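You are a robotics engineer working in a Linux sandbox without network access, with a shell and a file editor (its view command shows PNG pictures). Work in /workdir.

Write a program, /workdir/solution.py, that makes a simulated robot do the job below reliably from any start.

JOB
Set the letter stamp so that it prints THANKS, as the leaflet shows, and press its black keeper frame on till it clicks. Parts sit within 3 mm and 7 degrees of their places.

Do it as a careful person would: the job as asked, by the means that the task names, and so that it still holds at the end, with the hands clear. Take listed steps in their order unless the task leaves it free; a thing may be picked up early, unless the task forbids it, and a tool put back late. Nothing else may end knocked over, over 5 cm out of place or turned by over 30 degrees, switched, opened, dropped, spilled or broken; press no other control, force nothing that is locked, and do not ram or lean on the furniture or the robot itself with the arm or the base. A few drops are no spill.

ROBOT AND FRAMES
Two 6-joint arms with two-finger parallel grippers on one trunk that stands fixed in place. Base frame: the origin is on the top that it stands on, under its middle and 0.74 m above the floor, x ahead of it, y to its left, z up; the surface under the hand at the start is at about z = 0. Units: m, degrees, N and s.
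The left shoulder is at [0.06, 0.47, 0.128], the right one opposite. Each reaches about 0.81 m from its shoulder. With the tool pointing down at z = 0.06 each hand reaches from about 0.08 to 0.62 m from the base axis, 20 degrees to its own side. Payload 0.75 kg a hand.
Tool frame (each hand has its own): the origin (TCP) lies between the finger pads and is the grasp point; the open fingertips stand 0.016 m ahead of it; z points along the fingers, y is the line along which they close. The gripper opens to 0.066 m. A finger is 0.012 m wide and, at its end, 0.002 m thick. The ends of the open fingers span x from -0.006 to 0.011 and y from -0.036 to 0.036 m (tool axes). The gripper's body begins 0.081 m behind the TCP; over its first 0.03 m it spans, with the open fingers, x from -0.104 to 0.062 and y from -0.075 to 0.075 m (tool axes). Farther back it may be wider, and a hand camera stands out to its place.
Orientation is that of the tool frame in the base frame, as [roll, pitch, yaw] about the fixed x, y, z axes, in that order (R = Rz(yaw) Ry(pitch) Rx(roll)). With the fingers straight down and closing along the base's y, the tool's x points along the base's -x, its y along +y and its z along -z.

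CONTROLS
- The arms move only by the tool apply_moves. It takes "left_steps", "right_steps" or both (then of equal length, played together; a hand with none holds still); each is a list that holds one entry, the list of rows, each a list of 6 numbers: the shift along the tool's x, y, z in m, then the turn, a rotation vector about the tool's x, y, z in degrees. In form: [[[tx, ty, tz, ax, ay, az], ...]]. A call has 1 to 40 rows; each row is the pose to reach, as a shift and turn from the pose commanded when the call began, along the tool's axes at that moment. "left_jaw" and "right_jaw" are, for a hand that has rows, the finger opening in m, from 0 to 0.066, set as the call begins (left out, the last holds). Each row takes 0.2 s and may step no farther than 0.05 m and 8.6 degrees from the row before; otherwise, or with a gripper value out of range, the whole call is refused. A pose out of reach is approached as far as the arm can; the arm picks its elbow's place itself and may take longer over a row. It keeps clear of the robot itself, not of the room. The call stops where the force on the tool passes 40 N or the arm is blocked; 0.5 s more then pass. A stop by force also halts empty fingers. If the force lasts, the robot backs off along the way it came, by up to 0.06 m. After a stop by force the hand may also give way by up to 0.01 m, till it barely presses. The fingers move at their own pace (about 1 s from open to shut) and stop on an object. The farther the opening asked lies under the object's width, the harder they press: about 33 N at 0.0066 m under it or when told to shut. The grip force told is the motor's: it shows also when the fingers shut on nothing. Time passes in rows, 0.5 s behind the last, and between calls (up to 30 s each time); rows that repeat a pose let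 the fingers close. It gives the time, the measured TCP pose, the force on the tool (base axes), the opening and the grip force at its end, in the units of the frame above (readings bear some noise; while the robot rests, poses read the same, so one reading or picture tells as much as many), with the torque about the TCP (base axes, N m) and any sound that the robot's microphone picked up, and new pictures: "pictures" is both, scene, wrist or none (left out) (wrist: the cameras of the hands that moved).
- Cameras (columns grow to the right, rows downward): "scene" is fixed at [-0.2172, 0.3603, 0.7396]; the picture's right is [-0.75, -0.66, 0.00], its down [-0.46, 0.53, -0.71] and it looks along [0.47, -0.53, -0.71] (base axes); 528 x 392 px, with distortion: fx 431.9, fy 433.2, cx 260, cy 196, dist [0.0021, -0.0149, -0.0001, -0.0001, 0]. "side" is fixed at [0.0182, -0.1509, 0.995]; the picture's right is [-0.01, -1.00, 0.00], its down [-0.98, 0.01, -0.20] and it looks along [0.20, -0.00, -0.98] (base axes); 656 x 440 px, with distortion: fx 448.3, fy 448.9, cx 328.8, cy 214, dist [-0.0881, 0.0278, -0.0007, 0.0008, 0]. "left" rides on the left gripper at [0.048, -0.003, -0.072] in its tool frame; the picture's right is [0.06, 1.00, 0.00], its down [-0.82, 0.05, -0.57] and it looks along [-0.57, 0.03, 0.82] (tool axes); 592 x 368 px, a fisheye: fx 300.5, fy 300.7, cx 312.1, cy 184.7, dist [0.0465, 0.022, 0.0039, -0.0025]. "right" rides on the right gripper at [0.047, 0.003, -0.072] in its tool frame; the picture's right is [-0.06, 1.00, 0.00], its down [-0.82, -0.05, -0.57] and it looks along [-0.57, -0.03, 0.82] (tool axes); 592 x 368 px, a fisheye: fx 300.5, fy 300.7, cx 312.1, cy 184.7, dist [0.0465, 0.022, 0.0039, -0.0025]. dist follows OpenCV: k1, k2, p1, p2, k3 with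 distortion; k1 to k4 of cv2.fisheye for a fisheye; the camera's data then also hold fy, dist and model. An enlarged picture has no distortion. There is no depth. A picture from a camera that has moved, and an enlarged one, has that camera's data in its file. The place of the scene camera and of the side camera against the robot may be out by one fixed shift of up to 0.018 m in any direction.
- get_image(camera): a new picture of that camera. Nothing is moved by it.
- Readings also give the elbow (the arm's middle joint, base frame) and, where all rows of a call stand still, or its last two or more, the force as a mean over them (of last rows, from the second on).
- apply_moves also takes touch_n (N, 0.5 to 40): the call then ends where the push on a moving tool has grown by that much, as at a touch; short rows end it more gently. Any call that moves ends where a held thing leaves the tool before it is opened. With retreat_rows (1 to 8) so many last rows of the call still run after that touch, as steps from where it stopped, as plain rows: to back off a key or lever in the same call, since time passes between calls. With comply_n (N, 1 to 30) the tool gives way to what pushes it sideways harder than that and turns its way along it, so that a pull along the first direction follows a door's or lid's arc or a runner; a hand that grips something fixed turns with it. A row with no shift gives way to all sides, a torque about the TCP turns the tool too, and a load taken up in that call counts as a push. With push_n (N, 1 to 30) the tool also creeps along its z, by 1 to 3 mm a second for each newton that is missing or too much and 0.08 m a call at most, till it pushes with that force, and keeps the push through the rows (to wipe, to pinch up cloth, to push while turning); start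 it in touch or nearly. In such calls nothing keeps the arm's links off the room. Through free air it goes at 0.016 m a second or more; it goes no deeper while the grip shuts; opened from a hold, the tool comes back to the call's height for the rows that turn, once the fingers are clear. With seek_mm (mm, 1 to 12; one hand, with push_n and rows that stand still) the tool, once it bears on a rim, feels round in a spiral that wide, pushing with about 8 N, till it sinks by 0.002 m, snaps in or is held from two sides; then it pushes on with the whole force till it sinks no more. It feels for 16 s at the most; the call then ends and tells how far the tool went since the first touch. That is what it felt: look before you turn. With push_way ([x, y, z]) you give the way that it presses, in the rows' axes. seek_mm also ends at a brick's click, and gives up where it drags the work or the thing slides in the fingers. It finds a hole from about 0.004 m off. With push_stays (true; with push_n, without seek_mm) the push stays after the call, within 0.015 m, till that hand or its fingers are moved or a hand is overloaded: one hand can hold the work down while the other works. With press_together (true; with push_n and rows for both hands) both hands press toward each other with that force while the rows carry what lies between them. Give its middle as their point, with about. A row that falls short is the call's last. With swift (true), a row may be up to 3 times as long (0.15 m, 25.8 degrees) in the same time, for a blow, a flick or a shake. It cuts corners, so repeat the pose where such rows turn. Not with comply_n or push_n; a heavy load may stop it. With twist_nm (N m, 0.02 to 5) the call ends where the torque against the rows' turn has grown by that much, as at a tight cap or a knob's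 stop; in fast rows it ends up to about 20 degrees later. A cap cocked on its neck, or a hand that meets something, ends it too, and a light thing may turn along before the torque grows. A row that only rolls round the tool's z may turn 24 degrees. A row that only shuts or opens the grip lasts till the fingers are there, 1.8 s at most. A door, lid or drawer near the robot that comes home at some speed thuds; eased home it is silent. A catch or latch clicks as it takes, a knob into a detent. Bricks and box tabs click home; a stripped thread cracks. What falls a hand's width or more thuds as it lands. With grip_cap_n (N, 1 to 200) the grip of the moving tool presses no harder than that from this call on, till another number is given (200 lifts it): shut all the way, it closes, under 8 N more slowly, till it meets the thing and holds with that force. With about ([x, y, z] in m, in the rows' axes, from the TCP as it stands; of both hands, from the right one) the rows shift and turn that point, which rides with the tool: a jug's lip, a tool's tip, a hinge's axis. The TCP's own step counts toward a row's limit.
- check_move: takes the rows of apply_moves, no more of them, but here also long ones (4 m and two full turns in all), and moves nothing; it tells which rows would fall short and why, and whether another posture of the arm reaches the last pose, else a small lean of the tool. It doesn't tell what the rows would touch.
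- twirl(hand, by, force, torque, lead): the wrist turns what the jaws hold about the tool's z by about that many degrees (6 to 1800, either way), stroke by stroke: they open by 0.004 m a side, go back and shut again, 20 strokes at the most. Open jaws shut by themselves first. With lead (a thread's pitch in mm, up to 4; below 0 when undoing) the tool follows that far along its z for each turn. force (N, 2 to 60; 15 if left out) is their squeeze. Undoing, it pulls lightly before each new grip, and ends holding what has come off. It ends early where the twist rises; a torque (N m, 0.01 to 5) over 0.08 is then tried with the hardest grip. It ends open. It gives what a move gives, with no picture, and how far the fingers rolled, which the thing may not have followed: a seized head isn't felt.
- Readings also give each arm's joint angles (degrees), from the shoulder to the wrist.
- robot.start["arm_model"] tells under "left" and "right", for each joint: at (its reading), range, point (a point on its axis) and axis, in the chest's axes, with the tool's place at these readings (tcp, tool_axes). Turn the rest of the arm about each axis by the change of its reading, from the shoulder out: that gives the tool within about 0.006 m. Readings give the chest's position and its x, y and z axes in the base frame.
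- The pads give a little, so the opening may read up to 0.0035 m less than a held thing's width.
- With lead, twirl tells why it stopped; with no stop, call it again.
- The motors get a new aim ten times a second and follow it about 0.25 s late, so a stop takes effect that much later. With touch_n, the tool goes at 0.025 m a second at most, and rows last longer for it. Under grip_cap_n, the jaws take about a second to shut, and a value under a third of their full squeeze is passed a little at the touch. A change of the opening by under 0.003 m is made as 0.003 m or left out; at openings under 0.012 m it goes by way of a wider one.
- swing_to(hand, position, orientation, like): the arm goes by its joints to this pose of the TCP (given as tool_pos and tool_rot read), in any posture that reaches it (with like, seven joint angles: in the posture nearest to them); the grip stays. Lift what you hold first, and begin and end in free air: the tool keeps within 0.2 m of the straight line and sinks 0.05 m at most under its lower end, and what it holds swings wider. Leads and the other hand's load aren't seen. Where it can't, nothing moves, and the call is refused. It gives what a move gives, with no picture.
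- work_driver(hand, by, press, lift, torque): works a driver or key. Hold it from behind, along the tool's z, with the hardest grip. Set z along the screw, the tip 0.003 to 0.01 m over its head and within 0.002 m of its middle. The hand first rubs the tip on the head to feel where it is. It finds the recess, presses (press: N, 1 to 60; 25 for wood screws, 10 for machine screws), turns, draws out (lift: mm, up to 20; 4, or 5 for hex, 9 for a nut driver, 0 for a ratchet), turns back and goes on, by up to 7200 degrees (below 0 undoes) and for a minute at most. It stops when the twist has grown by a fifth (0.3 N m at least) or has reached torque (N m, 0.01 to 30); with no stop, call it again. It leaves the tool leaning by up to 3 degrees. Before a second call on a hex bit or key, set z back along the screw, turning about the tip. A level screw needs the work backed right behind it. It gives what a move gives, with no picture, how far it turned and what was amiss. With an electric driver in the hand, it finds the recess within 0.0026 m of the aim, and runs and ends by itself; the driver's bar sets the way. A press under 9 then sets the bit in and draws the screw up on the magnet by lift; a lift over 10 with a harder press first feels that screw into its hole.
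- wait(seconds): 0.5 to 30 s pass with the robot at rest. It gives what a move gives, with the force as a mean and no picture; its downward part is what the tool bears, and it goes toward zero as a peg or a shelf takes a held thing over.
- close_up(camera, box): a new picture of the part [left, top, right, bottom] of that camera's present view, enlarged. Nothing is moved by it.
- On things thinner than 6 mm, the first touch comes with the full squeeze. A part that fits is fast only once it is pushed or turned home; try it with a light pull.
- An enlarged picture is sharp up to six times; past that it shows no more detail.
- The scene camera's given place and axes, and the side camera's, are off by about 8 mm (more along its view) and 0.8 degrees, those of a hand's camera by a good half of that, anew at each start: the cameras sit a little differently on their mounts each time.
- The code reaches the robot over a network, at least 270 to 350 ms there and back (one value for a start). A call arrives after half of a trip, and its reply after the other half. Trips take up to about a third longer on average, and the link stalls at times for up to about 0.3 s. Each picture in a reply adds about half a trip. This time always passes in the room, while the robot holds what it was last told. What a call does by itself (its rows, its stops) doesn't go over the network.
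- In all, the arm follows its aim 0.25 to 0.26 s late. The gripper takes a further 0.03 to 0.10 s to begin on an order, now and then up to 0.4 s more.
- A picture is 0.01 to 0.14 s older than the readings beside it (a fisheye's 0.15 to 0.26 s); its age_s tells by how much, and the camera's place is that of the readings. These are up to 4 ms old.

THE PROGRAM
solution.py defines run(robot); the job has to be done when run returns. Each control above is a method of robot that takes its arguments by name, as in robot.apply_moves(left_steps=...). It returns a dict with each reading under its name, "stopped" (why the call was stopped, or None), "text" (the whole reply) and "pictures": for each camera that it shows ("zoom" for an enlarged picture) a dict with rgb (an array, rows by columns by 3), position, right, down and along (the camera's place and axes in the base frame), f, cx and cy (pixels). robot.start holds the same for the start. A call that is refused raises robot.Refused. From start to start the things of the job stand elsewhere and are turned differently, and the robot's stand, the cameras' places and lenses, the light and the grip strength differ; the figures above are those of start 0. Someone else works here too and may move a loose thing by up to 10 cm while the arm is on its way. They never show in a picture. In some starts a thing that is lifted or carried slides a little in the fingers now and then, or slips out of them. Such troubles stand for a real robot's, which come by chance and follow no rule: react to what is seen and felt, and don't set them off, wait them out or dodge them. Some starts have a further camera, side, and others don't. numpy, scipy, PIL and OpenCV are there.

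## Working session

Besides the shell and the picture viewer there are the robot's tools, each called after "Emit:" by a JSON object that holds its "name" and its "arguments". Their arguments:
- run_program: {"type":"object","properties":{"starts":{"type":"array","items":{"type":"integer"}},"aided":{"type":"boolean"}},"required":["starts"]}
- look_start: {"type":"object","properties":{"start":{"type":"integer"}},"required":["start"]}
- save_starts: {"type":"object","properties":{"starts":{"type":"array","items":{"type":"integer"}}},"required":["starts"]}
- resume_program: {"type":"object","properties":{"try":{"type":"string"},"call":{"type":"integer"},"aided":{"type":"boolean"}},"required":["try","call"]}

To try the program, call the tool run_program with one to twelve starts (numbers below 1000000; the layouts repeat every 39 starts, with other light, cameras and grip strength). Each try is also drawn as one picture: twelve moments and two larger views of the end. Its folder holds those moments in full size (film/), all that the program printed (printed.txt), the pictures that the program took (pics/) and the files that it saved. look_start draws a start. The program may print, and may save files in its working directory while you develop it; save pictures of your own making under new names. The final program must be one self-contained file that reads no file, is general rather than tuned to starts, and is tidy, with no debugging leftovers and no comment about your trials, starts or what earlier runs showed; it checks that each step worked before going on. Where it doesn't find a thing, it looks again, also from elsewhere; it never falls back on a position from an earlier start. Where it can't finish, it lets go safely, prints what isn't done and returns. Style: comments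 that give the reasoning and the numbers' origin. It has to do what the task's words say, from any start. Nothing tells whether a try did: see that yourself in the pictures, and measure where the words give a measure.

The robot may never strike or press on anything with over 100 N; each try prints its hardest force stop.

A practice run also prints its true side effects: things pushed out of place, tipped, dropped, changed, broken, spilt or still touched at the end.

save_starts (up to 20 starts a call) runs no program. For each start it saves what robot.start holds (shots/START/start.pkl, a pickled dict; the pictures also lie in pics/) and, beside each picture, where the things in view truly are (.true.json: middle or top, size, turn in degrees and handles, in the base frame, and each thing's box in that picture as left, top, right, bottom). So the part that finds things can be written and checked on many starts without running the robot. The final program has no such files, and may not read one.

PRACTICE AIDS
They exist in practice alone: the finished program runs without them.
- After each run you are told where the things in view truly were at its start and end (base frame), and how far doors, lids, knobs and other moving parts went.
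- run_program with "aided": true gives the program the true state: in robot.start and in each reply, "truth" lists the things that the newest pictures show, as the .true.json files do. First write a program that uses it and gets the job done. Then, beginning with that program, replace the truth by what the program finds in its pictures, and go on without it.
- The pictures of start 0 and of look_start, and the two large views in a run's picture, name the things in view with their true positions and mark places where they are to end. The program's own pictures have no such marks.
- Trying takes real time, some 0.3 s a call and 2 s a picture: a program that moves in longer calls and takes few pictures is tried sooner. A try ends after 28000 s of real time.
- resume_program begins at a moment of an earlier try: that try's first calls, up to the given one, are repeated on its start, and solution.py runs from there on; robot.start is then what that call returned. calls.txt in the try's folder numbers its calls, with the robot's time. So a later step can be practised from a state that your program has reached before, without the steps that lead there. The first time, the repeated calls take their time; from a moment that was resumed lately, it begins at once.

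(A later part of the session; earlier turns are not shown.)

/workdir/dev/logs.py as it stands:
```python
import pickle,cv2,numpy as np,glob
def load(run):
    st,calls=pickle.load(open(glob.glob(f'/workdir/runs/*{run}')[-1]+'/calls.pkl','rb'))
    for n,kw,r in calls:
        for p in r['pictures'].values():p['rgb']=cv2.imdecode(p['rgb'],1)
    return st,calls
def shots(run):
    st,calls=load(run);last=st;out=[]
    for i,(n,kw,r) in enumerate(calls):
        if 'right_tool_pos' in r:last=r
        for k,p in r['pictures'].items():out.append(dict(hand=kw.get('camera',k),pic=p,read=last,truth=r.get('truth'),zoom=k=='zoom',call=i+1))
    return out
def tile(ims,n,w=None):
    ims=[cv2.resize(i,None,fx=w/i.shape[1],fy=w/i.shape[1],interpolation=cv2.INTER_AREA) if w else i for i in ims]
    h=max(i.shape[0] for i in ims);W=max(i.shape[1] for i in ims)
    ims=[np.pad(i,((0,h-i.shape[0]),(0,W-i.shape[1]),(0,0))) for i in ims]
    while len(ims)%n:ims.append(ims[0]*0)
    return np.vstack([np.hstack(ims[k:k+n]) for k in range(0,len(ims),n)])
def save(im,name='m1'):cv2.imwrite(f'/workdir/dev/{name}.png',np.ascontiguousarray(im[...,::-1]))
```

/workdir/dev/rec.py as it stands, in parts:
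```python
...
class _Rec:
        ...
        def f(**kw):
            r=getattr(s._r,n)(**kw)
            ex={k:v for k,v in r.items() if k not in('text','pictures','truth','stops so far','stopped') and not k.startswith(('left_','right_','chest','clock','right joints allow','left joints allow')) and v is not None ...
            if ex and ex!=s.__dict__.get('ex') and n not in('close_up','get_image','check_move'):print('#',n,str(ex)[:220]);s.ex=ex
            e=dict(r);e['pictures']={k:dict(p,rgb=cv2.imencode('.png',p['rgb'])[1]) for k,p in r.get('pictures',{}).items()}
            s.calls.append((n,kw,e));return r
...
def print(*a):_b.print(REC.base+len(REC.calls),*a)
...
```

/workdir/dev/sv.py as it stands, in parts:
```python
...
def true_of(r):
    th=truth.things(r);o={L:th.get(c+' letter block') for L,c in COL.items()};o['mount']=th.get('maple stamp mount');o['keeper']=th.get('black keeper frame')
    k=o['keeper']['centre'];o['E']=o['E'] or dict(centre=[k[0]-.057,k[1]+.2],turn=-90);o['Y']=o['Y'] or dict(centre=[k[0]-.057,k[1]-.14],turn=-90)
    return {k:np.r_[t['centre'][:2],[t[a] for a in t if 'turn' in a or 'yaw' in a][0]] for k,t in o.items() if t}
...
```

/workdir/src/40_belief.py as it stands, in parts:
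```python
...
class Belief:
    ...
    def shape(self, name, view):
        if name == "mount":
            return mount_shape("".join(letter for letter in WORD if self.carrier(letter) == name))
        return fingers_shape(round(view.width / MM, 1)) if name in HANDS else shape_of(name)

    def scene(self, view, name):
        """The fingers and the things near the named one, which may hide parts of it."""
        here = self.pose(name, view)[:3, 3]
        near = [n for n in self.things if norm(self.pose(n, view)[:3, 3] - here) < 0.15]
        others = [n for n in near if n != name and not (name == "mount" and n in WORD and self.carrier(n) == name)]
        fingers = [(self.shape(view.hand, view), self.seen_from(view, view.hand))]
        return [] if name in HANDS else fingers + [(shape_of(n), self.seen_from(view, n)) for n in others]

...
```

```bash
cd /workdir && cat src/65_arm.py src/68_plan.py src/70_job.py
```

```text
# ---------------------------------------------------------------- moving an arm

class Setback(Exception):
    """A step went wrong in a way that a fresh look and another go may mend."""


class Lost(Setback):
    def __init__(self, name):
        super().__init__(f"{name} is not where it was")
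        self.name = name


class Arm:
    """Takes true tool poses and tells the motors what gets them there, allowing for the joints' errors,
    their sag and their friction. A joint stops short of its aim, so it is led in the way it goes."""

    def __init__(self, robot, belief, hand):
        self.robot, self.belief, self.hand = robot, belief, hand
        self.read(robot.start)
        self.lose_track()

    def read(self, reply):
        measured = pose(*reply[self.hand + "_tool_pos"], *np.radians(reply[self.hand + "_tool_rot"][::-1]))
        self.reply, self.reading, self.width = reply, joints_for(self.hand, measured), reply[self.hand + "_width"]
        self.belief.moved(self.hand, self.reading, self.width)

    def lose_track(self):
        """At the start and after a stop, the commanded pose is known only to be near the measured one."""
        self.aim, self.goal = tool_pose(self.hand, self.reading), self.reading
        self.trim, self.aim_known = np.zeros(6), False

    @property
    def pose(self):
        return self.belief.pose(self.hand)

    @property
    def held(self):
        return [name for name in self.belief.things if self.belief.carrier(name) == self.hand]

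    def readings_for(self, T):
        return joints_for(self.hand, T, least_bend=12 * DEG) - self.belief.joint_errors(self.hand)

    def aim_for(self, q, way):
        # Degrees of sag and play, fitted to slow moves of each joint in both directions.
        fore = FOREARM * np.sin(q[1] + q[2])
        reach = fore + UPPER_ARM * np.sin(q[1]) + ELBOW_OFFSET * np.cos(q[1])
        sag = np.array([0, 2.6 * reach, 1.6 * fore, 0, 0, 0]) * DEG
        play = np.array([0.4, 1.7 * reach, 0.65, 0.15, 0.22, 0.35]) * DEG
        return tool_pose(self.hand, q + way * (play + self.trim) - sag)

    def send(self, aims, jaw=None, **options):
        if jaw is not None:
            options[self.hand + "_jaw"] = float(jaw)
        for first in range(0, len(aims), 40):
            part = aims[first:first + 40]
            rows = [(to_twist(inverse(self.aim) @ T) / [1, 1, 1, DEG, DEG, DEG]).tolist() for T in part]
            self.read(self.robot.apply_moves(**{self.hand + "_steps": [rows]}, **options))
            self.aim = part[-1]
            if self.reply["stopped"]:
                self.lose_track()
                raise Setback(self.reply["stopped"])

    def follow(self, postures, **options):
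        """Go through postures, given as joint readings, and come to rest at the last."""
        way, aims = np.zeros(6), []
        for q in postures:
            going = abs(q - self.goal) > 0.05 * DEG
            way, self.goal = np.where(going, np.sign(q - self.goal), way), np.where(going, q, self.goal)
            aims.append(self.aim_for(q, way))
        # The joints that bear no weight would creep on under their lead, so it is taken off them.
        self.goal = postures[-1]
        self.send(aims + [aims[-1], self.aim_for(self.goal, way * [0, 1, 1, 0, 1, 0])], **options)
        return way

    def line(self, start, goal, step=0.025):
        return [self.readings_for(T) for T in path_between(self.hand, start, goal, step)]

    def travel(self, corners, jaw=None):
        """Go through tool poses, pausing at each so that no corner is cut, to one in free air."""
        postures, last = [], self.pose
        for T in corners:
            if norm(to_twist(inverse(last) @ T)) > MM or not postures:
                postures += self.line(last, T)
                postures.append(postures[-1])
            last = T
        self.trim = np.zeros(6)
        self.follow(postures[:-1], jaw=jaw)
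        if not self.aim_known:
            self.robot.swing_to(hand=self.hand, position=self.aim[:3, 3].tolist(), like=self.reply[self.hand + "_joint angles"],
                                orientation=Rotation.from_matrix(self.aim[:3, :3]).as_euler("xyz", degrees=True).tolist())
            self.aim_known = True
            self.follow([self.goal])

    def rise(self, dz, step=0.012, **options):
        """Straight up or down from the last goal."""
        start = tool_pose(self.hand, self.goal + self.belief.joint_errors(self.hand))
        self.follow(self.line(start, raised(start, dz), step), **options)

    def miss(self, goal, point):
        """How far a point of the tool (tool's frame) lies sideways of its goal; a degree of turn counts as 0.5 mm."""
        off = apply(self.pose, point) - apply(goal, point)
        return np.hypot(norm(off[:2]), yaw_of(self.pose @ inverse(goal)) / DEG * 0.5 * MM)

    def settle(self, goal, top, point, within):
        """Come down on a goal from the height top, again until the readings agree. Small moves only stick
        and slip, but a whole approach repeats to 0.3 mm, so each one is trimmed by the last one's miss."""
        above = at_height(goal, top)
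        run_up = self.readings_for(above) - np.array([0.7, 0, 0, 0.5, 0, 0.9]) * DEG
        for gain in (0.7, 0.4, 0.3, 0.3):
            up = at_height(self.pose, top)
            postures = self.line(self.pose, up) + self.line(up, above) + [run_up] * 2 + [self.readings_for(above)] * 2
            way = self.follow(postures + self.line(above, goal, 0.01))
            if self.miss(goal, point) < within:
                return
            self.trim = np.clip(self.trim + gain * way * (self.goal - self.reading), -DEG, DEG)

    def grip(self, opening):
        self.send([self.aim], jaw=opening)

    def look(self):
        self.send([self.aim], pictures="wrist")
        return View(self.hand, self.reply["pictures"][self.hand], self.reading, self.width, self.held)

    def look_closer(self, view, name):
        """An enlarged picture of a thing that a view has just shown."""
        pixels = view.project(apply(self.belief.seen_from(view, name), np.vstack(shape_of(name).corners)))
        size = np.array(view.rgb.shape[1::-1])
        box = np.r_[np.clip(pixels.min(0) - 30, 0, size - 100), np.clip(pixels.max(0) + 30, 100, size)]
        picture = self.robot.close_up(camera=self.hand, box=[int(v) for v in box])["pictures"]["zoom"]
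        return View(self.hand, picture, self.reading, self.width, self.held)


# ---------------------------------------------------------------- choosing grasps

Grasp = namedtuple("Grasp", "cost hand pose width crosswise")      # pose: the tool's in the thing's frame
Leg = namedtuple("Leg", "cost grasp target")
NO_WAY = Leg(np.inf, None, None)

PAD = np.array([4.5, 0, 11]) * MM      # the middle of what the fingers touch, in the tool's frame
SPARE = 11 * MM                        # the fingers open this much wider than a thing


def grasps_of(places, widths, pitches=range(-30, 31, 10)):
    """Grasps at places (x, z, cost), closing crosswise (along the thing's y) and, with a second width,
    lengthwise. The tool may lean about the line along which it closes."""
    return [Grasp(cost + 0.05 * (pitch < 0), hand,
                  pose(x * MM, 0, z * MM, (90 * way + turn) * DEG, pitch * DEG) @ DOWN @ pose(*-PAD), width * MM, way == 0)
            for hand in HANDS for x, z, cost in places for way, width in enumerate(widths) for turn in (0, 180) for pitch in pitches]


# The fingertips end 5 mm over a block's flange, so they clear the mount when it is seated.
GRASPS = dict.fromkeys(WORD, grasps_of([(0, 18.5, 0), (0, 24, 1.5)], (19, 15)))
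# They end 1.5 mm under the keeper, which has to come down on a mount of its own width.
GRASPS["keeper"] = grasps_of([(0, 3, 0)], (42,))
GRASPS["mount"] = grasps_of([(x, 14, abs(x) / 30) for x in (0, -20, 20, -40, 40)], (42,))

# Where a thing may be set down on its way: the stretch of table that both arms reach.
STOPS = [(x, y) for x in (0.15, 0.19, 0.23, 0.27) for y in (-0.16, -0.1, -0.05, 0.0, 0.05, 0.1)]
STOP_COST = 3.0


def cheapest(options):
    return sorted((option for option in options if option.cost < np.inf), key=lambda option: option.cost)


def strained(obstacles, T, grasps):
    """The grasps that can be had on a thing at T, cheapest first, with the strain there added to their cost."""
    return cheapest(g._replace(cost=g.cost + obstacles.strain(g.hand, T @ g.pose, g.width + SPARE)) for g in grasps)


def best_leg(obstacles, grasps, targets):
    legs = [Leg(grasp.cost, grasp, T) for T in targets for grasp in strained(obstacles, T, grasps)]
    return (cheapest(legs) + [NO_WAY])[0]


def lies_free(obstacles, name, T):
    """Whether a thing set down at T has bare table under it and for 8 mm round it."""
    low, high = (f(np.vstack(shape_of(name).corners), 0) for f in (np.min, np.max))
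    under = np.mgrid[low[0]:high[0]:0.004, low[1]:high[1]:0.004, 0:1].reshape(3, -1).T
    return obstacles.gap(apply(T, under), obstacles.wide) >= 0


def free_stops(obstacles, name):
    stops = [pose(x, y, 0, yaw * DEG) for x, y in STOPS for yaw in range(0, 360, 45)]
    return [T for T in stops if lies_free(obstacles, name, T)]


def plan_carry(obstacles, name, grasps, seats):
    """The first leg of the best way to seat a thing, beginning with one of some grasps: straight there, or by
    way of a stop on the table where the other arm takes it over or it is taken another way round.
    Only a crosswise grasp leaves the fingers room between the letters."""
    best = best_leg(obstacles, [g for g in grasps if g.crosswise], seats)
    if best.cost > STOP_COST:
        last = cheapest(g for T in seats for g in strained(obstacles, T, [g for g in GRASPS[name] if g.crosswise]))[:12]
        for stop in free_stops(obstacles, name):
            first = best_leg(obstacles, grasps[:12], [stop])
            if first.cost + STOP_COST < best.cost:
                cost = first.cost + STOP_COST + best_leg(obstacles, last, [stop]).cost
                best = first._replace(cost=cost) if cost < best.cost else best
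    return best


def seats_of(mount, name):
    """The poses in which a letter or the keeper is right on a mount."""
    seat = pose(z=MOUNT_TOP) if name == "keeper" else pose(POCKETS[WORD.index(name)] * MM, 0, MOUNT_TOP - POCKET_DEPTH)
    either_way = name == "keeper" or name in SAME_UPSIDE_DOWN
    return [mount @ seat @ pose(yaw=yaw) for yaw in ((0, np.pi) if either_way else (0,))]


# ---------------------------------------------------------------- the job

class Unfinished(Exception):
    """The job can't be carried on."""


# Hand poses (x, y, lean in degrees) for the survey. The fingers leave a strip 0.11 m wide of each
# picture clear, so the strips lie 0.08 m apart; the hands lean to see the middle, which is far from both.
SURVEY = {"left": [(0.29, 0.07, -14), (0.21, 0.10, -3), (0.32, 0.15, 6), (0.22, 0.20, 15), (0.30, 0.29, 15)],
          "right": [(0.29, -0.35, 15), (0.23, -0.27, 15), (0.32, -0.19, 15), (0.21, -0.13, 10), (0.32, -0.09, -2), (0.22, -0.05, -12)]}
WIDE_OPEN = 0.066


def looking_down(hand, x, y, lean=0.0, z=0.25):
    return pose(x, y, z, -np.sign(SHOULDER[hand][1]) * 90 * DEG, lean * DEG) @ DOWN


def strip_of(T):
    """The y of the clear strip that a hand camera sees from the tool pose T."""
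    camera = T @ CAMERA["right"]
    ray = camera[:3, :3] @ [0, -0.4, 1]
    return camera[1, 3] - ray[1] / ray[2] * camera[2, 3]


PARKING = {"left": looking_down("left", 0.30, 0.38), "right": looking_down("right", 0.32, -0.38)}


def levelled(T, z):
    return pose(T[0, 3], T[1, 3], z, yaw_of(T))


def nearest(poses, T):
    return min(poses, key=lambda other: norm(to_twist(inverse(T) @ other) * [10, 10, 10, 1, 1, 1]))


class Job:
    def __init__(self, robot):
        self.robot, self.belief = robot, Belief()
        self.arms = {hand: Arm(robot, self.belief, hand) for hand in HANDS}
        self.clutter = np.zeros(TABLE.grid.shape[:2], np.float32)
        self.to_do = ["survey", *WORD, "keeper", "click"]

    def obstacles(self, *without):
        return Obstacles(self.belief, self.clutter, without)

    # ---- finding things

    def survey(self):
        views = []
        for hand in ("left", "right"):
            arm = self.arms[hand]
            for place in SURVEY[hand]:
                arm.travel([looking_down(hand, *place)], WIDE_OPEN)
                views.append(arm.look())
            if hand == "left":
                arm.travel([PARKING[hand]])
        self.read_survey(views)

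    def read_survey(self, views):
        belief = self.belief
        for _ in range(2):      # the second time round, the arms' errors are known from the start
            belief.start_over()
            for view in views:
                belief.moved(view.hand, view.joints, view.width)
                belief.observe(view, view.hand)
                self.note_letters(view)
        for name in ("mount", "keeper"):
            self.note_bar(views, name)
        for arm in self.arms.values():
            arm.read(arm.reply)
        self.clutter = survey_clutter(belief, views)

    def note_letters(self, view):
        """Follow up the loose blocks in a view; gives their letters. One that is far from its place has been moved."""
        belief, noted = self.belief, []
        for _, letter, seen in find_letters(belief, view):
            T = belief.camera(view) @ seen
            if letter in noted or self.clutter[TABLE.index(T[:3, 3])] > TALL_CLUTTER:
                continue
            if letter in belief.things:
                if belief.carrier(letter):
                    continue
                if letter in SAME_UPSIDE_DOWN and T[:3, 0] @ belief.pose(letter)[:3, 0] < 0:
                    seen = seen @ pose(yaw=np.pi)
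            if letter not in belief.things or belief.bearing(view, letter, seen).surprise > belief.TOO_SURPRISING:
                if letter in belief.things:print("moved", letter, T[:2, 3].round(3))
                self.found(letter, belief.camera(view) @ seen, spread_of(60, 0.1, 0.1, 10))
            belief.absorb(view, letter, belief.bearing(view, letter, seen))
            noted.append(letter)
        return noted

    def note_bar(self, views, name):
        """Look for the mount or the keeper in some views; gives whether it is there."""
        belief, T = self.belief, find_bar(self.belief, views, name)
        if T is None:
            return False
        if name in belief.things:
            T = nearest([T, T @ pose(yaw=np.pi)], belief.pose(name))
        self.found(name, T, spread_of(6, 0.3, 0.1, 2))
        return any([belief.observe(view, name) for view in views])

    def found(self, name, T, spread):
        self.belief.place(name, T, spread)
        self.clutter[(grown(heights_of(self.belief, [name]), 0.03) > 0) & (self.clutter <= LOW_CLUTTER)] = 0

    def search(self, name):
        """Look for a thing from the survey's places, those near where it was first, then from others between them."""
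        was = self.belief.pose(name)[:3, 3] if name in self.belief.things else np.zeros(3)
        views = []
        for shift in ((0, 0, 0), (0.03, 0.04, -0.03)):
            places = [(hand, pose(*np.multiply(shift, [1, -np.sign(place[1]), 1])) @ looking_down(hand, *place))
                      for hand in HANDS for place in SURVEY[hand]]
            for hand, T in sorted(places, key=lambda p: (p[0] != ("left" if was[1] > 0.05 else "right"), abs(strip_of(p[1]) - was[1]))):
                arm = self.call_up(hand)
                self.travel(arm, T, None if arm.held else WIDE_OPEN)
                views.append(arm.look())
                if name in self.note_letters(views[-1]) or name in ("mount", "keeper") and self.note_bar(views, name):
                    return
        raise Unfinished(f"{name} can't be found")

    def locate(self, arm, name):
        """Fit a thing that should lie under the hand."""
        belief, view = self.belief, arm.look()
        before = belief.pose(name)
        self.note_letters(view)
        if norm(belief.pose(name)[:2, 3] - before[:2, 3]) > 0.015:
            raise Setback(f"{name} has been moved")
        if not belief.observe(view, name) or name in WORD and not shows_letter(view, belief.seen_from(view, name), name):
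            raise Lost(name)

    # ---- carrying things

    def travel(self, arm, goal, jaw=None):
        carried = [hand_points(max(round(arm.width, 3), jaw or 0))]
        for name in arm.held:
            carried += [apply(inverse(arm.pose) @ self.belief.pose(name), corners) for corners in shape_of(name).corners]
        corners = self.obstacles().route(arm.hand, arm.pose, goal, np.vstack(carried))
        if corners is None:
            raise Setback("no clear way")
        arm.travel(corners, jaw)

    def call_up(self, hand):
        """The arm of that hand, with the other one out of its way."""
        for other in self.arms.values():
            if other.hand != hand and norm(other.pose[:3, 3] - PARKING[other.hand][:3, 3]) > 0.05:
                self.travel(other, PARKING[other.hand])
        return self.arms[hand]

    def pick_up(self, arm, name, grasp):
        belief = self.belief
        self.travel(arm, at_height(belief.pose(name) @ grasp.pose, TRAVEL_HEIGHT), grasp.opening)
        self.locate(arm, name)
        goal = belief.pose(name) @ grasp.pose
        arm.settle(goal, goal[2, 3] + 0.025, PAD, 1.2 * MM)
        arm.grip(0)
        if not -5 * MM < arm.width - grasp.width < 2 * MM:
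            arm.grip(grasp.opening)
            raise Setback(f"the fingers closed to {arm.width / MM:.0f} mm on {name}")
        # Closing, the fingers draw the thing to their middle and square it.
        in_hand = inverse(grasp.pose)
        in_hand[[0, 2], 3] = (inverse(arm.pose) @ belief.pose(name))[[0, 2], 3]
        belief.place(name, arm.pose @ in_hand, spread_of(1.5, 1.5, 2.5, 1.5), arm.hand)
        arm.rise(0.02)

    def check_hold(self, arm, name, view):
        self.belief.loosen(name, spread_of(0.3, 0.3, 0.7, 0.3))
        if not self.belief.observe(arm.look_closer(view, name), name, least=0.45):
            raise Setback(f"{name} is not in the fingers as it was")

    def tool_for(self, arm, name, target):
        return target @ inverse(self.belief.pose(name)) @ arm.pose

    def set_down(self, arm, name, leg):
        self.travel(arm, at_height(self.tool_for(arm, name, leg.target), TRAVEL_HEIGHT))
        self.check_hold(arm, name, arm.look())
        goal = self.tool_for(arm, name, leg.target)
        arm.settle(raised(goal, 4 * MM), goal[2, 3] + 0.035, PAD, 3 * MM)
        arm.rise(goal[2, 3] - arm.pose[2, 3] - 0.5 * MM)
        arm.grip(leg.grasp.opening)
        self.belief.place(name, levelled(self.belief.pose(name), 0), spread_of(4, 0.1, 0.1, 4))
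        arm.rise(0.03)

    def seat(self, arm, name, seat, grasp):
        belief = self.belief
        clear, depth = (22 * MM, 3 * MM) if name == "keeper" else (POCKET_DEPTH, 0)

        def goal(height):
            return self.tool_for(arm, name, raised(belief.pose("mount") @ seat, height))

        def look():
            view = arm.look()
            self.check_hold(arm, name, view)
            if not belief.observe(view, "mount"):
                raise Lost("mount")

        over = at_height(goal(0), TRAVEL_HEIGHT)
        if name == "keeper":      # from straight above, it hides the mount
            beside = [pose(*belief.pose("mount")[:3, 1] * side) @ over for side in (-0.045, 0.045)]
            over = min(beside, key=lambda T: self.obstacles().strain(arm.hand, T, grasp.width))
        self.travel(arm, over)
        look()
        for _ in range(3):
            ready = goal(clear + 3.5 * MM)
            point = (inverse(arm.pose) @ belief.pose(name))[:3, 3]
            arm.settle(ready, ready[2, 3] + 0.025, point, 0.7 * MM)
            look()
            print("  miss %.1f" % (arm.miss(goal(0), point) / MM), (to_twist(inverse(belief.pose("mount") @ seat) @ belief.pose(name)) / [MM, MM, MM, DEG, DEG, DEG]).round(1))
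            if arm.miss(goal(clear), point) < 1.1 * MM:
                break
        arm.rise(goal(depth)[2, 3] - arm.pose[2, 3], step=0.003)
        off = to_twist(inverse(belief.pose("mount") @ seat) @ belief.pose(name))
        print("  down", (off / [MM, MM, MM, DEG, DEG, DEG]).round(1), arm.reply[arm.hand + "_ft_force"])
        if off[2] > clear - 3.5 * MM:
            arm.rise(0.02)
            raise Setback(f"{name} did not go in")
        arm.grip(grasp.opening)
        belief.loosen("mount", spread_of(1, 0, 0, 1))
        belief.place(name, belief.pose("mount") @ seat, spread_of(0.5, 2, 2, 1), "mount")
        arm.rise(0.03)
        view = arm.look()
        print("  after", belief.observe(view, "mount"), belief.observe(arm.look_closer(view, name), name),
              (to_twist(inverse(belief.pose("mount") @ seat) @ belief.pose(name)) / [MM, MM, MM, DEG, DEG, DEG]).round(1))

    def press(self):
        belief, arm = self.belief, self.arms["right"]
        for x in (0, 40, -40):
            goal = belief.pose("mount") @ pose(x * MM, 0, MOUNT_TOP + KEEPER_THICKNESS) @ DOWN @ pose(-PAD[0], 0, -15.5 * MM)
            goal = nearest([goal, goal @ pose(PAD[0]) @ pose(yaw=np.pi) @ pose(-PAD[0])], arm.pose)
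            self.travel(arm, at_height(goal, 0.07), 0.030)
            arm.settle(raised(goal, 0.009), goal[2, 3] + 0.03, PAD, 1.2 * MM)
            for k in range(8):
                arm.rise(-0.004, step=0.002)
                print(x, k, "%.1f" % ((arm.pose[2, 3] - goal[2, 3]) / MM), arm.reply["right_ft_force"], arm.width)
                if arm.reply["right_ft_force"][2] > 28:
                    break
            arm.look()
            arm.rise(0.05)
            arm.look_closer(arm.look(), "keeper")

    def fit(self, name):
        belief, leg = self.belief, None
        for _ in range(10):
            try:
                if belief.carrier(name) is None:
                    leg = plan_carry(self.obstacles(name), name, belief.pose(name), seats_of(belief.pose("mount"), name))
                    print(name, leg.hand, "%.1f" % leg.cost, leg.target[:3, 3].round(3))
                    seat = inverse(belief.pose("mount")) @ leg.target
                    self.pick_up(self.call_up(leg.hand), name, leg.grasp)
                arm = self.call_up(leg.hand)
                if leg.target[2, 3] > 5 * MM:
                    return self.seat(arm, name, seat, leg.grasp)
                self.set_down(arm, name, leg)
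            except Setback as why:
                print(f"{name}: {why}")
                if isinstance(why, Lost):
                    self.search(why.name)
        raise Unfinished(f"{name} would not go on")

    def do(self, step):
        if step == "survey":
            self.survey()
            for name in [*WORD, "keeper", "mount"]:
                if name not in self.belief.things:
                    self.search(name)
        elif step == "click":
            self.press()
        else:
            self.fit(step)

    def work(self):
        while self.to_do:
            self.do(self.to_do[0])
            self.to_do.pop(0)


def run(robot):
    Job(robot).work()
```

```bash
cd /workdir && cat dev/mk.sh dev/rec.py dev/replay.py dev/core.py dev/pl.py dev/sv.py dev/truth.py; ls runs | tail -20; ls runs/015*; cat runs/015*/printed.txt | head -120
```

```text
#!/bin/sh
# development build: mk.sh [run step] restores the program's state before that step (for resume_program)
cd /workdir; cat src/[1-9]*.py dev/rec.py > solution.py
[ -n "$1" ] && echo "RESUME=('$1','$2')" >> solution.py && python3 -c "
import pickle;print('resume at call',pickle.load(open('runs/$1/states.pkl','rb'))['$2'][1])"
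python3 -m py_compile solution.py


# ---- development recorder (not part of the final program)
import pickle as _pickle, time as _time, traceback as _tb, builtins as _b, copy as _copy
class _Rec:
    def __init__(s,r):s._r=r;s.start=r.start;s.Refused=r.Refused;s.calls=[];s.states={};s.base=0
    def __getattr__(s,n):
        def f(**kw):
            r=getattr(s._r,n)(**kw)
            ex={k:v for k,v in r.items() if k not in('text','pictures','truth','stops so far','stopped') and not k.startswith(('left_','right_','chest','clock','right joints allow','left joints allow')) and v is not None}
            if ex and ex!=s.__dict__.get('ex') and n not in('close_up','get_image','check_move'):print('#',n,str(ex)[:220]);s.ex=ex
            e=dict(r);e['pictures']={k:dict(p,rgb=cv2.imencode('.png',p['rgb'])[1]) for k,p in r.get('pictures',{}).items()}
            s.calls.append((n,kw,e));return r
        return f
def print(*a):_b.print(REC.base+len(REC.calls),*a)
def _state(J):
    arms={h:{k:({a:b for a,b in v.items() if a!='pictures'} if k=='reply' else v) for k,v in A.__dict__.items() if k not in('robot','belief')} for h,A in J.arms.items()}
    return _copy.deepcopy((J.belief.__dict__,arms,{k:v for k,v in J.__dict__.items() if k not in('robot','belief','arms')}))
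def _restore(J,st):
    b,arms,rest=_copy.deepcopy(st);J.belief.__dict__.update(b);J.__dict__.update(rest)
    for h in arms:J.arms[h].__dict__.update(arms[h])
_do,_init=Job.do,Job.__init__
def _do2(J,step):
    REC.states.setdefault(step,(len(REC.calls),REC.base+len(REC.calls),_state(J)));_do(J,step)
def _init2(J,robot):
    _init(J,robot)
    if globals().get('RESUME'):
        _,REC.base,st=_pickle.load(open('/workdir/runs/%s/states.pkl'%RESUME[0],'rb'))[RESUME[1]];_restore(J,st)
_run=run
def run(robot):
    global REC
    REC=_Rec(robot);Job.do,Job.__init__=_do2,_init2
    try:_run(REC)
    except Exception:_b.print(" | ".join(l.strip() for l in _tb.format_exc().splitlines() if l.strip()[0] not in "~^")[-420:])
    finally:
        _pickle.dump(({k:v for k,v in REC.start.items() if k!='pictures'},REC.calls),open('calls.pkl','wb'));_pickle.dump(REC.states,open('states.pkl','wb'))
from sv import *
import core,copy
class End(BaseException):pass
class Fake:
    class Refused(Exception):pass
    def __init__(s,run,stop=10**9):s.start,s.calls=load(run);s.i=0;s.stop=min(stop,len(s.calls))
    def __getattr__(s,n):
        def f(**kw):
            if s.i>=s.stop:raise End
            m,k,r=s.calls[s.i];s.i+=1
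            if m!=n or ('pictures' in kw)!=('pictures' in k):print('diverged at',s.i,m,n);raise End
            return r
        return f
CUR=[None,None]
def restore(run,step,F):
    J=Job(F);F.i,_,(b,arms,rest)=pickle.load(open(glob.glob(f'/workdir/runs/*{run}')[-1]+'/states.pkl','rb'))[step]
    J.belief.__dict__.update(b);J.__dict__.update(rest)
    for h in arms:J.arms[h].__dict__.update(arms[h])
    return J
def play(run,step=None,stop=10**9,one=False):
    F=Fake(run,stop);J=restore(run,step,F) if step else Job(F);CUR[:]=J,F
    try:J.do(J.to_do[0]) if one else J.work()
    except End:pass
    except Exception as e:
        import traceback;print('EXC',traceback.format_exc()[-400:])
    return J,F
U=np.array([MM,MM,MM,DEG,DEG,DEG])
import glob
for f in sorted(glob.glob('/workdir/src/[1-9]*.py')):exec(compile(open(f).read(),f,'exec'))
np.set_printoptions(linewidth=200,precision=2,suppress=True,sign=' ')
def draw(view,shape,T,scene=(),im=None,k=2,col=(0,255,0)):
    if im is None:im=cv2.resize((255*(view.rgb/255)**.7).astype(np.uint8),None,fx=k,fy=k,interpolation=cv2.INTER_CUBIC)
    for u in Outline(view,shape,T,scene).pixels:cv2.circle(im,tuple(int(v) for v in ((u+.5)*k-.5)*8),8,col,-1,cv2.LINE_AA,3)
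    return im
from sv import *
import truth,sys
def world(s):
    B=Belief();tr=true_of(s);th=truth.things(s)
    for h in HANDS:B.moved(h,np.zeros(6),.06)
    for n,v in tr.items():B.place(n,pose(v[0],v[1],.012*(n=='keeper'),v[2]*DEG),spread_of(1,1,1,1))
    H=np.zeros(TABLE.grid.shape[:2],np.float32);k=tr['keeper']
    H[(abs(TABLE.grid-[k[0]+.025,k[1]+.43])<[.035,.08]).all(-1)]=.145
    if 'leaflet' in th:
        t=th['leaflet'];P=apply(inverse(pose(*t['centre'][:2],0,t['yaw']*DEG)),np.dstack([TABLE.grid,H*0]))
        H=np.maximum(H,np.clip((P[...,1]+.0965)*2,0,.27)*(abs(P[...,0])<.21))
    return B,grown(H.astype(np.float32),.008)
for s in map(int,sys.argv[1:]) if sys.argv[1:] else range(39):
    B,H=world(s);out=[];t=time.time()
    for n in list(WORD)+['keeper']:
        if n not in B.things:out.append(n+'?');continue
        O=Obstacles(B,H,[n]);seats=seats_of(B.pose('mount'),n);G=strained(O,B.pose(n),GRASPS[n]);leg=plan_carry(O,n,G,seats)
        if leg.grasp:
            g=leg.grasp;out.append('%s:%s%.1f%s'%(n[0],g.hand[0],leg.cost,'' if leg.target[2,3]>0 else '*')+('(%d)'%(joints_for(g.hand,leg.target@g.pose)[2]/DEG) if joints_for(g.hand,leg.target@g.pose)[2]<55*DEG else ''))
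        else:out.append('%s:NO-%s'%(n[0],'end' if G else 'PICK'))
        B.place(n,seats[0],spread_of(1,1,1,1),'mount')
    if any('NO' in o or '(' in o or float(o[3:6])>3.5 for o in out if '?' not in o):print(s,*out,'%.0fs'%(time.time()-t),flush=True)
from core import *
from logs import *
import truth,time,sys
COL=dict(T='red',H='orange',A='yellow',N='green',K='blue',S='purple',E='pink',Y='teal')
def true_of(r):
    th=truth.things(r);o={L:th.get(c+' letter block') for L,c in COL.items()};o['mount']=th.get('maple stamp mount');o['keeper']=th.get('black keeper frame')
    k=o['keeper']['centre'];o['E']=o['E'] or dict(centre=[k[0]-.057,k[1]+.2],turn=-90);o['Y']=o['Y'] or dict(centre=[k[0]-.057,k[1]-.14],turn=-90)
    return {k:np.r_[t['centre'][:2],[t[a] for a in t if 'turn' in a or 'yaw' in a][0]] for k,t in o.items() if t}
def rd(r,h):return joints_for(h,pose(*r[h+'_tool_pos'],*(np.array(r[h+'_tool_rot'])[::-1]*DEG))),r[h+'_width']
def views(run,B):
    for s in shots(run):
        for h in HANDS:B.moved(h,*rd(s['read'],h))
        yield View(s['hand'],s['pic'],*rd(s['read'],s['hand']))
FP=[]
if __name__=='__main__':
  for r in (2,5,35,37):
    B=Belief();tr=true_of(r);ims=[];print('start',r)
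    for i,v in zip(range(7),views(f'011_start{r}',B)):
        t=time.time();ok=B.observe(v,v.hand);F=find_letters(B,v);line=[]
        for sc,L,T in F:
            e=norm(T[:2,3]-tr[L][:2])*1e3;s=''
            if e>90 and sc>.62:
                u=v.project(apply(inverse(B.pose(v.hand+' camera',v))@T,[0,0,.029]));FP.append(cv2.putText(cv2.resize(cv2.getRectSubPix(v.rgb.astype(np.uint8),(60,60),tuple(u)),(150,150)),'%s %.2f'%(L,sc),(2,12),0,.45,(255,255,0)))
            if sc>.76 and e<90:
                if L not in B.things:B.place(L,T,spread_of(30,.1,.1,10))
                if L in SAME_UPSIDE_DOWN and T[:3,0]@B.pose(L)[:3,0]<0:T=T@pose(yaw=np.pi)
                f=B.bearing(v,L,T);s='/%.0f'%(f.surprise) if f else '/none'
                if f and f.share>.6 and f.surprise<40:B.absorb(v,L,f)
            if sc>.72:line.append('%s %.2f (%.0f)%s'%(L,sc,e,s))
        print(' ',v.hand[0],ok,'%.1fs'%(time.time()-t),' '.join(line[:8]))
        im=v.rgb.astype(np.uint8);im[hand_cover(B,v)>0,1]+=60;ims.append(im)
    for h in HANDS:print(h,B.joint_errors(h)/DEG,np.sqrt(np.diag(B.spread))[B.slots[h]]/DEG)
    print(' '.join('%s %s'%(L,((B.pose(L)[:2,3]-tr[L][:2])*1e3).round().astype(int)) for L in B.things))
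  save(np.vstack([tile([ims[1],ims[4]],2),tile(FP[:24],8,148)]))
import json,glob,pickle,numpy as np
def things(s):
    th={}
    for f in sorted(glob.glob(f'/workdir/shots/{s%39}/pics/*.true.json')):
        for t in json.load(open(f))['things']:
            n=t['name']
            if n=='leaflet' and t['centre'][1]>0.4: n='leaflet2'
            th.setdefault(n,t)
    return th
def start(s): return pickle.load(open(f'/workdir/shots/{s}/start.pkl','rb'))
003_start6
004_start6
005_start4
006_start4
007_start6
008_start13
008_start7
009_start14
009_start9
010_start14
011_start0
011_start2
011_start30
011_start35
011_start37
011_start5
012_start9
013_start9
014_start9
015_start1
calls.pkl
calls.txt
film
film.png
pics
printed.txt
solution.py
states.pkl
27 T right 0.0 [ 0.194 -0.103  0.016]
41   miss 0.2 [-0.   0.2 13.3 -0.1  0.2  0. ]
42   down [ 0.1  0.4 -0.1 -0.1  0.1 -0. ] [0.7, 2.0, 5.3]
46   after True True [ 0.1  0.1 -0.2 -0.1  0.  -0.3]
46 H left 2.9 [ 0.175 -0.114  0.016]
61   miss 1.3 [ 0.2  1.3  9.8 -0.1 -0.5  0.1]
67   miss 1.2 [ 1.1 -0.3 11.7  0.4  0.3 -0.5]
73   miss 0.7 [-0.6 -0.4 12.1  0.3 -0.2 -0.3]
74   down [ 0.4  2.8  8.6  1.  -0.4 -0. ] [0.1, -0.8, 4.6]
75 H: H did not go in
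84   miss 1.5 [ 1.1 -1.  10.6 -0.2  0.1 -0.1]
90   miss 2.6 [-2.4 -0.9 11.1 -0.4  0.7 -0. ]
96   miss 1.0 [-0.6 -0.8 12.4 -0.  -0.2 -0.3]
97   down [ 1.4  3.5  8.5  1.  -1.   0. ] [0.9, -1.4, 6.2]
98 H: H did not go in
107 H: mount is not where it was
120   miss 0.9 [-0.6  0.6 12.2  0.2  0.3 -0.1]
121   down [-0.5  1.6  1.4  0.3  0.2 -0.1] [0.0, 1.3, 3.2]
125   after True True [-0.1 -0.1 -0.6  0.8 -0.5  0.6]
125 A right 0.0 [ 0.156 -0.12   0.016]
143   miss 1.7 [-1.2 -1.1 11.5 -0.1  0.3  0. ]
147   miss 0.8 [ 0.7 -0.2 11.7 -0.2 -0.1 -0.3]
148   down [ 0.2 -0.6  0.7  0.  -0.2 -0.2] [1.0, 1.6, 3.9]
152   after True True [ 0.3  0.   1.3  1.4 -0.7 -0.6]
152 N right 0.0 [ 0.138 -0.132  0.016]
167   miss 1.5 [ 1.   1.1 12.  -0.1  0.1 -0.4]
170   miss 0.5 [ 0.1  0.4 11.6  0.1 -0.1  0. ]
171   down [-0.   0.2  0.2  0.   0.  -0. ] [-0.8, 1.6, 4.1]
175   after True True [-0.   0.5  1.1  0.3 -0.3  0.3]
175 K right 0.0 [ 0.119 -0.143  0.016]
190   miss 0.9 [-0.2 -0.9 11.9 -0.  -0.6 -0.1]
191   down [-0.3 -0.2  0.5  0.2 -0.6 -0.2] [0.0, -0.2, 3.2]
195   after True True [ 0.1  0.  -0.3 -0.1  0.1  0. ]
195 S right 0.1 [ 0.099 -0.154  0.016]
212   miss 1.1 [-0.   1.1 12.7  0.2 -0.  -0.1]
218   miss 1.5 [ 0.5  1.4 11.8 -0.   0.   0. ]
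223   miss 0.9 [ 0.8 -0.4 13.6 -0.   0.   0.1]
224   down [ 0.8 -0.2  0.7  0.2 -0.1  0.1] [0.0, 2.2, 6.0]
228   after True True [ 0.   0.2  0.3  0.6  0.2 -0. ]
228 keeper right 1.0 [ 0.146 -0.127  0.025]
243   miss 1.3 [ 1.  -0.8 23.9 -0.1  0.  -0.2]
247   miss 0.3 [-0.2 -0.2 26.6 -0.1  0.1 -0.1]
248   down [-0.2  0.   2.9  0.2  0.  -0.1] [0.3, 0.8, 7.0]
252   after True True [ 0.2  0.2  1.5 -0.5  0.2  0. ]
257 0 0 4.1 [-0.7, 1.4, 3.4] 0.0297
258 0 1 1.0 [1.5, 1.0, 6.1] 0.0297
259 0 2 0.6 [0.2, 1.9, 13.2] 0.0304
260 0 3 0.3 [-0.3, -2.9, 21.2] 0.0304
260 # apply_moves {'heard': 'snap'}
261 0 4 -0.5 [-0.4, -1.9, 26.7] 0.0308
262 0 5 -0.5 [-1.3, -5.9, 36.6] 0.0311
271 40 0 4.0 [-0.1, -0.3, 3.2] 0.0297
272 40 1 1.6 [0.5, 0.8, 3.1] 0.0297
273 40 2 -0.8 [-0.1, -0.4, 9.7] 0.0301
274 40 3 -0.9 [-0.4, -1.3, 16.3] 0.0304
275 40 4 -0.8 [-1.0, -3.3, 22.0] 0.0304
276 40 5 -1.0 [-1.9, -5.4, 27.8] 0.0308
277 40 6 -0.9 [-2.2, -4.9, 34.9] 0.0308
285 -40 0 6.3 [0.3, 1.1, 3.7] 0.0297
286 -40 1 1.9 [0.1, 1.1, 3.5] 0.0297
287 -40 2 -0.2 [0.2, -0.6, 11.1] 0.0301
288 -40 3 -0.3 [-0.3, -1.4, 20.5] 0.0304
289 -40 4 -0.4 [-1.0, -4.0, 29.1] 0.0308
```

View /workdir/start0/pics/000_scene.png

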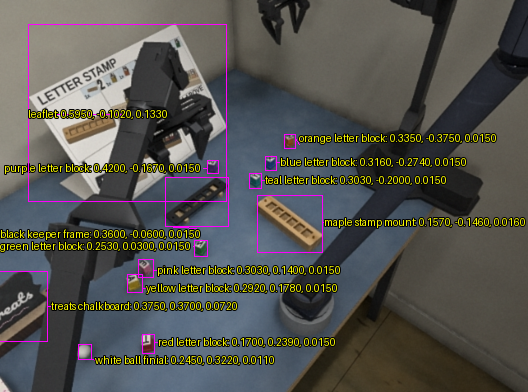

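```bash
cd /workdir && ls dev *.png 2>/dev/null | head -80; ls runs/003_start6/pics | head -30; ls runs/015_start1/film; ls runs/001* runs/002*  | head -40
```

```text
dev:
an4.py
an5.py
an6.py
base.py
c1.py
c2.py
core.py
cov.py
d1.py
e1.py
e2.py
e3.py
e4.py
fing.py
fing2.py
lay.py
lay.txt
let.py
lm.py
logs.py
m1.png
m2.png
m_block.py
m_block2.py
m_mount.py
map.py
meas.py
mk.sh
mont.py
pl.py
plot.py
reach.py
rec.py
replay.py
sv.py
t.py
t2.py
truth.py
000_left.json
000_left.png
000_right.json
000_right.png
000_scene.json
000_scene.png
000_side.json
000_side.png
001_zoom.json
001_zoom.png
002_zoom.json
002_zoom.png
003_zoom.json
003_zoom.png
004_zoom.json
004_zoom.png
005_zoom.json
005_zoom.png
006_zoom.json
006_zoom.png
007_zoom.json
007_zoom.png
008_zoom.json
008_zoom.png
009_zoom.json
009_zoom.png
010_zoom.json
010_zoom.png
00_0s.png
01_25s.png
02_51s.png
03_101s.png
04_135s.png
05_171s.png
06_215s.png
07_275s.png
08_342s.png
09_455s.png
10_564s.png
11_685s.pngls: cannot access 'runs/001*': No such file or directory
ls: cannot access 'runs/002*': No such file or directory
```

View /workdir/runs/015_start1/film.png

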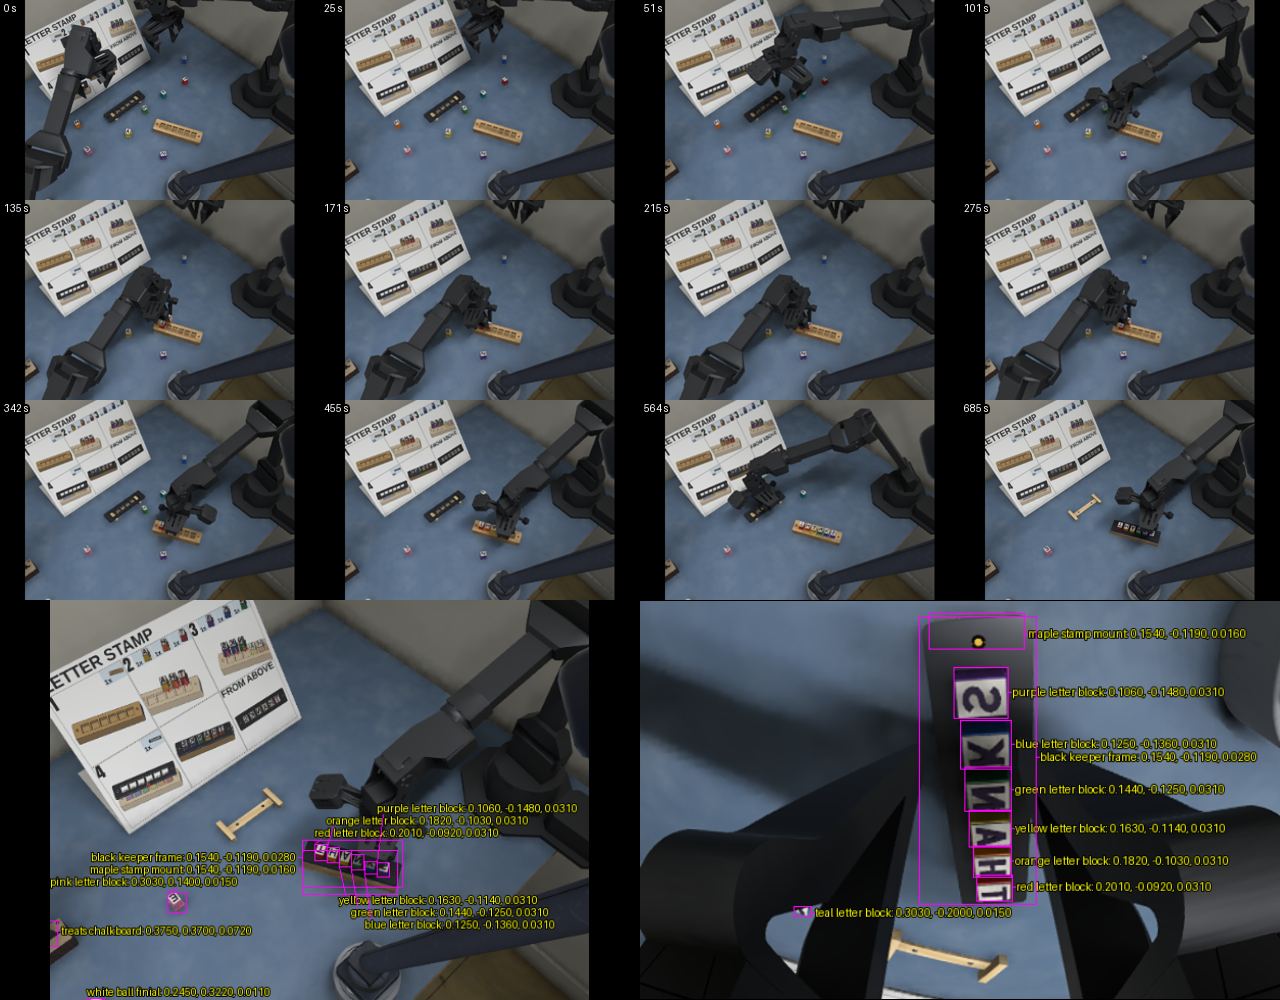

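```bash
cd /workdir && python3 -c "
import cv2,glob,numpy as np
fs=sorted(glob.glob('runs/003_start6/pics/*zoom.png'));print(len(fs),[cv2.imread(f).shape[:2] for f in fs])
ims=[cv2.putText(cv2.resize(cv2.imread(f),(320,220)),f[-12:-9],(4,16),0,.6,(0,255,0)) for f in fs[:16]]
while len(ims)%4:ims.append(ims[0]*0)
cv2.imwrite('/tmp/v.png',np.vstack([np.hstack(ims[i:i+4]) for i in range(0,len(ims),4)]))"
```

```text
10 [(444, 656), (444, 656), (444, 656), (444, 656), (444, 656), (444, 656), (444, 656), (444, 656), (444, 656), (444, 656)]
```

View /tmp/v.png

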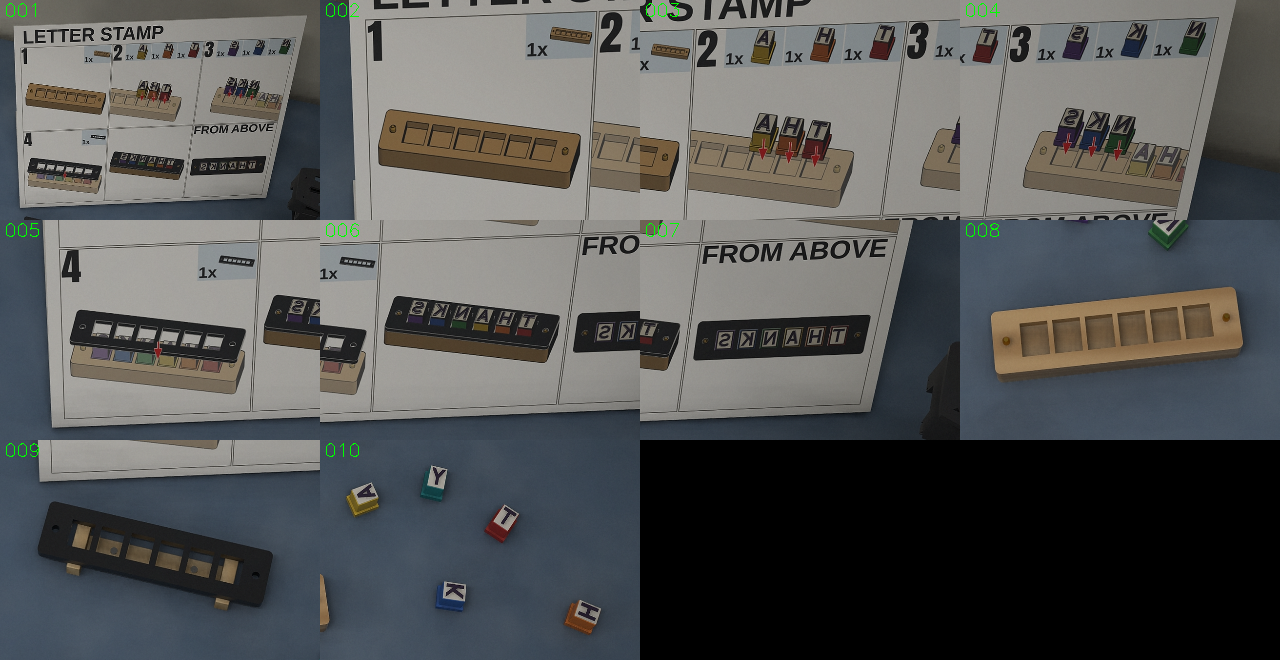

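```bash
cd /workdir/dev && python3 -c "
from sv import *
print(' | '.join('%d: %.2f %.2f %d'%(s,*true_of(s)['mount']) for s in range(39) if 'mount' in true_of(s)))
import json,glob
print([t for t in json.load(open(glob.glob('/workdir/shots/1/pics/*side.true.json')[0] if glob.glob('/workdir/shots/1/pics/*side.true.json') else glob.glob('/workdir/shots/1/pics/*scene.true.json')[0]))['things'] if 'mount' in t['name'] or 'red' in t['name']])
"
```

```text
0: 0.16 -0.15 -6 | 1: 0.15 -0.13 -151 | 2: 0.10 -0.28 136 | 3: 0.21 -0.25 -56 | 4: 0.17 -0.17 -89 | 5: 0.15 0.08 48 | 6: 0.15 -0.05 -70 | 7: 0.29 -0.04 -93 | 8: 0.38 -0.31 -112 | 9: 0.13 -0.11 -169 | 10: 0.18 0.04 40 | 11: 0.15 0.01 -7 | 12: 0.20 0.19 -162 | 13: 0.24 -0.14 -83 | 14: 0.15 -0.24 -136 | 15: 0.28 -0.03 -95 | 16: 0.14 0.05 -7 | 17: 0.14 0.21 163 | 18: 0.12 -0.29 -159 | 19: 0.15 -0.12 -140 | 20: 0.24 -0.02 -97 | 21: 0.17 0.04 8 | 22: 0.11 -0.03 69 | 23: 0.14 -0.15 -63 | 24: 0.20 -0.07 4 | 25: 0.25 -0.03 89 | 26: 0.12 0.05 72 | 27: 0.12 -0.19 -127 | 28: 0.22 -0.04 49 | 29: 0.17 -0.26 -24 | 30: 0.38 -0.19 -96 | 31: 0.17 -0.06 7 | 32: 0.23 0.01 29 | 33: 0.24 -0.01 65 | 34: 0.10 -0.11 -99 | 35: 0.16 0.17 86 | 36: 0.16 -0.31 -7 | 37: 0.19 0.03 -162 | 38: 0.17 -0.25 9
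[{'name': 'maple stamp mount', 'centre': [0.153, -0.128, 0.016], 'size': [0.166, 0.042, 0.031], 'yaw': -151.0, 'tilt': 0, 'foot_top_z': [0.0, 0.031], 'box': [327, 248, 384, 271]}, {'name': 'red letter block', 'centre': [0.292, -0.307, 0.015], 'size': [0.018, 0.022, 0.03], 'yaw': 173.0, 'tilt': 0, 'foot_top_z': [0.0, 0.03], 'box': [356, 211, 364, 222]}]
```

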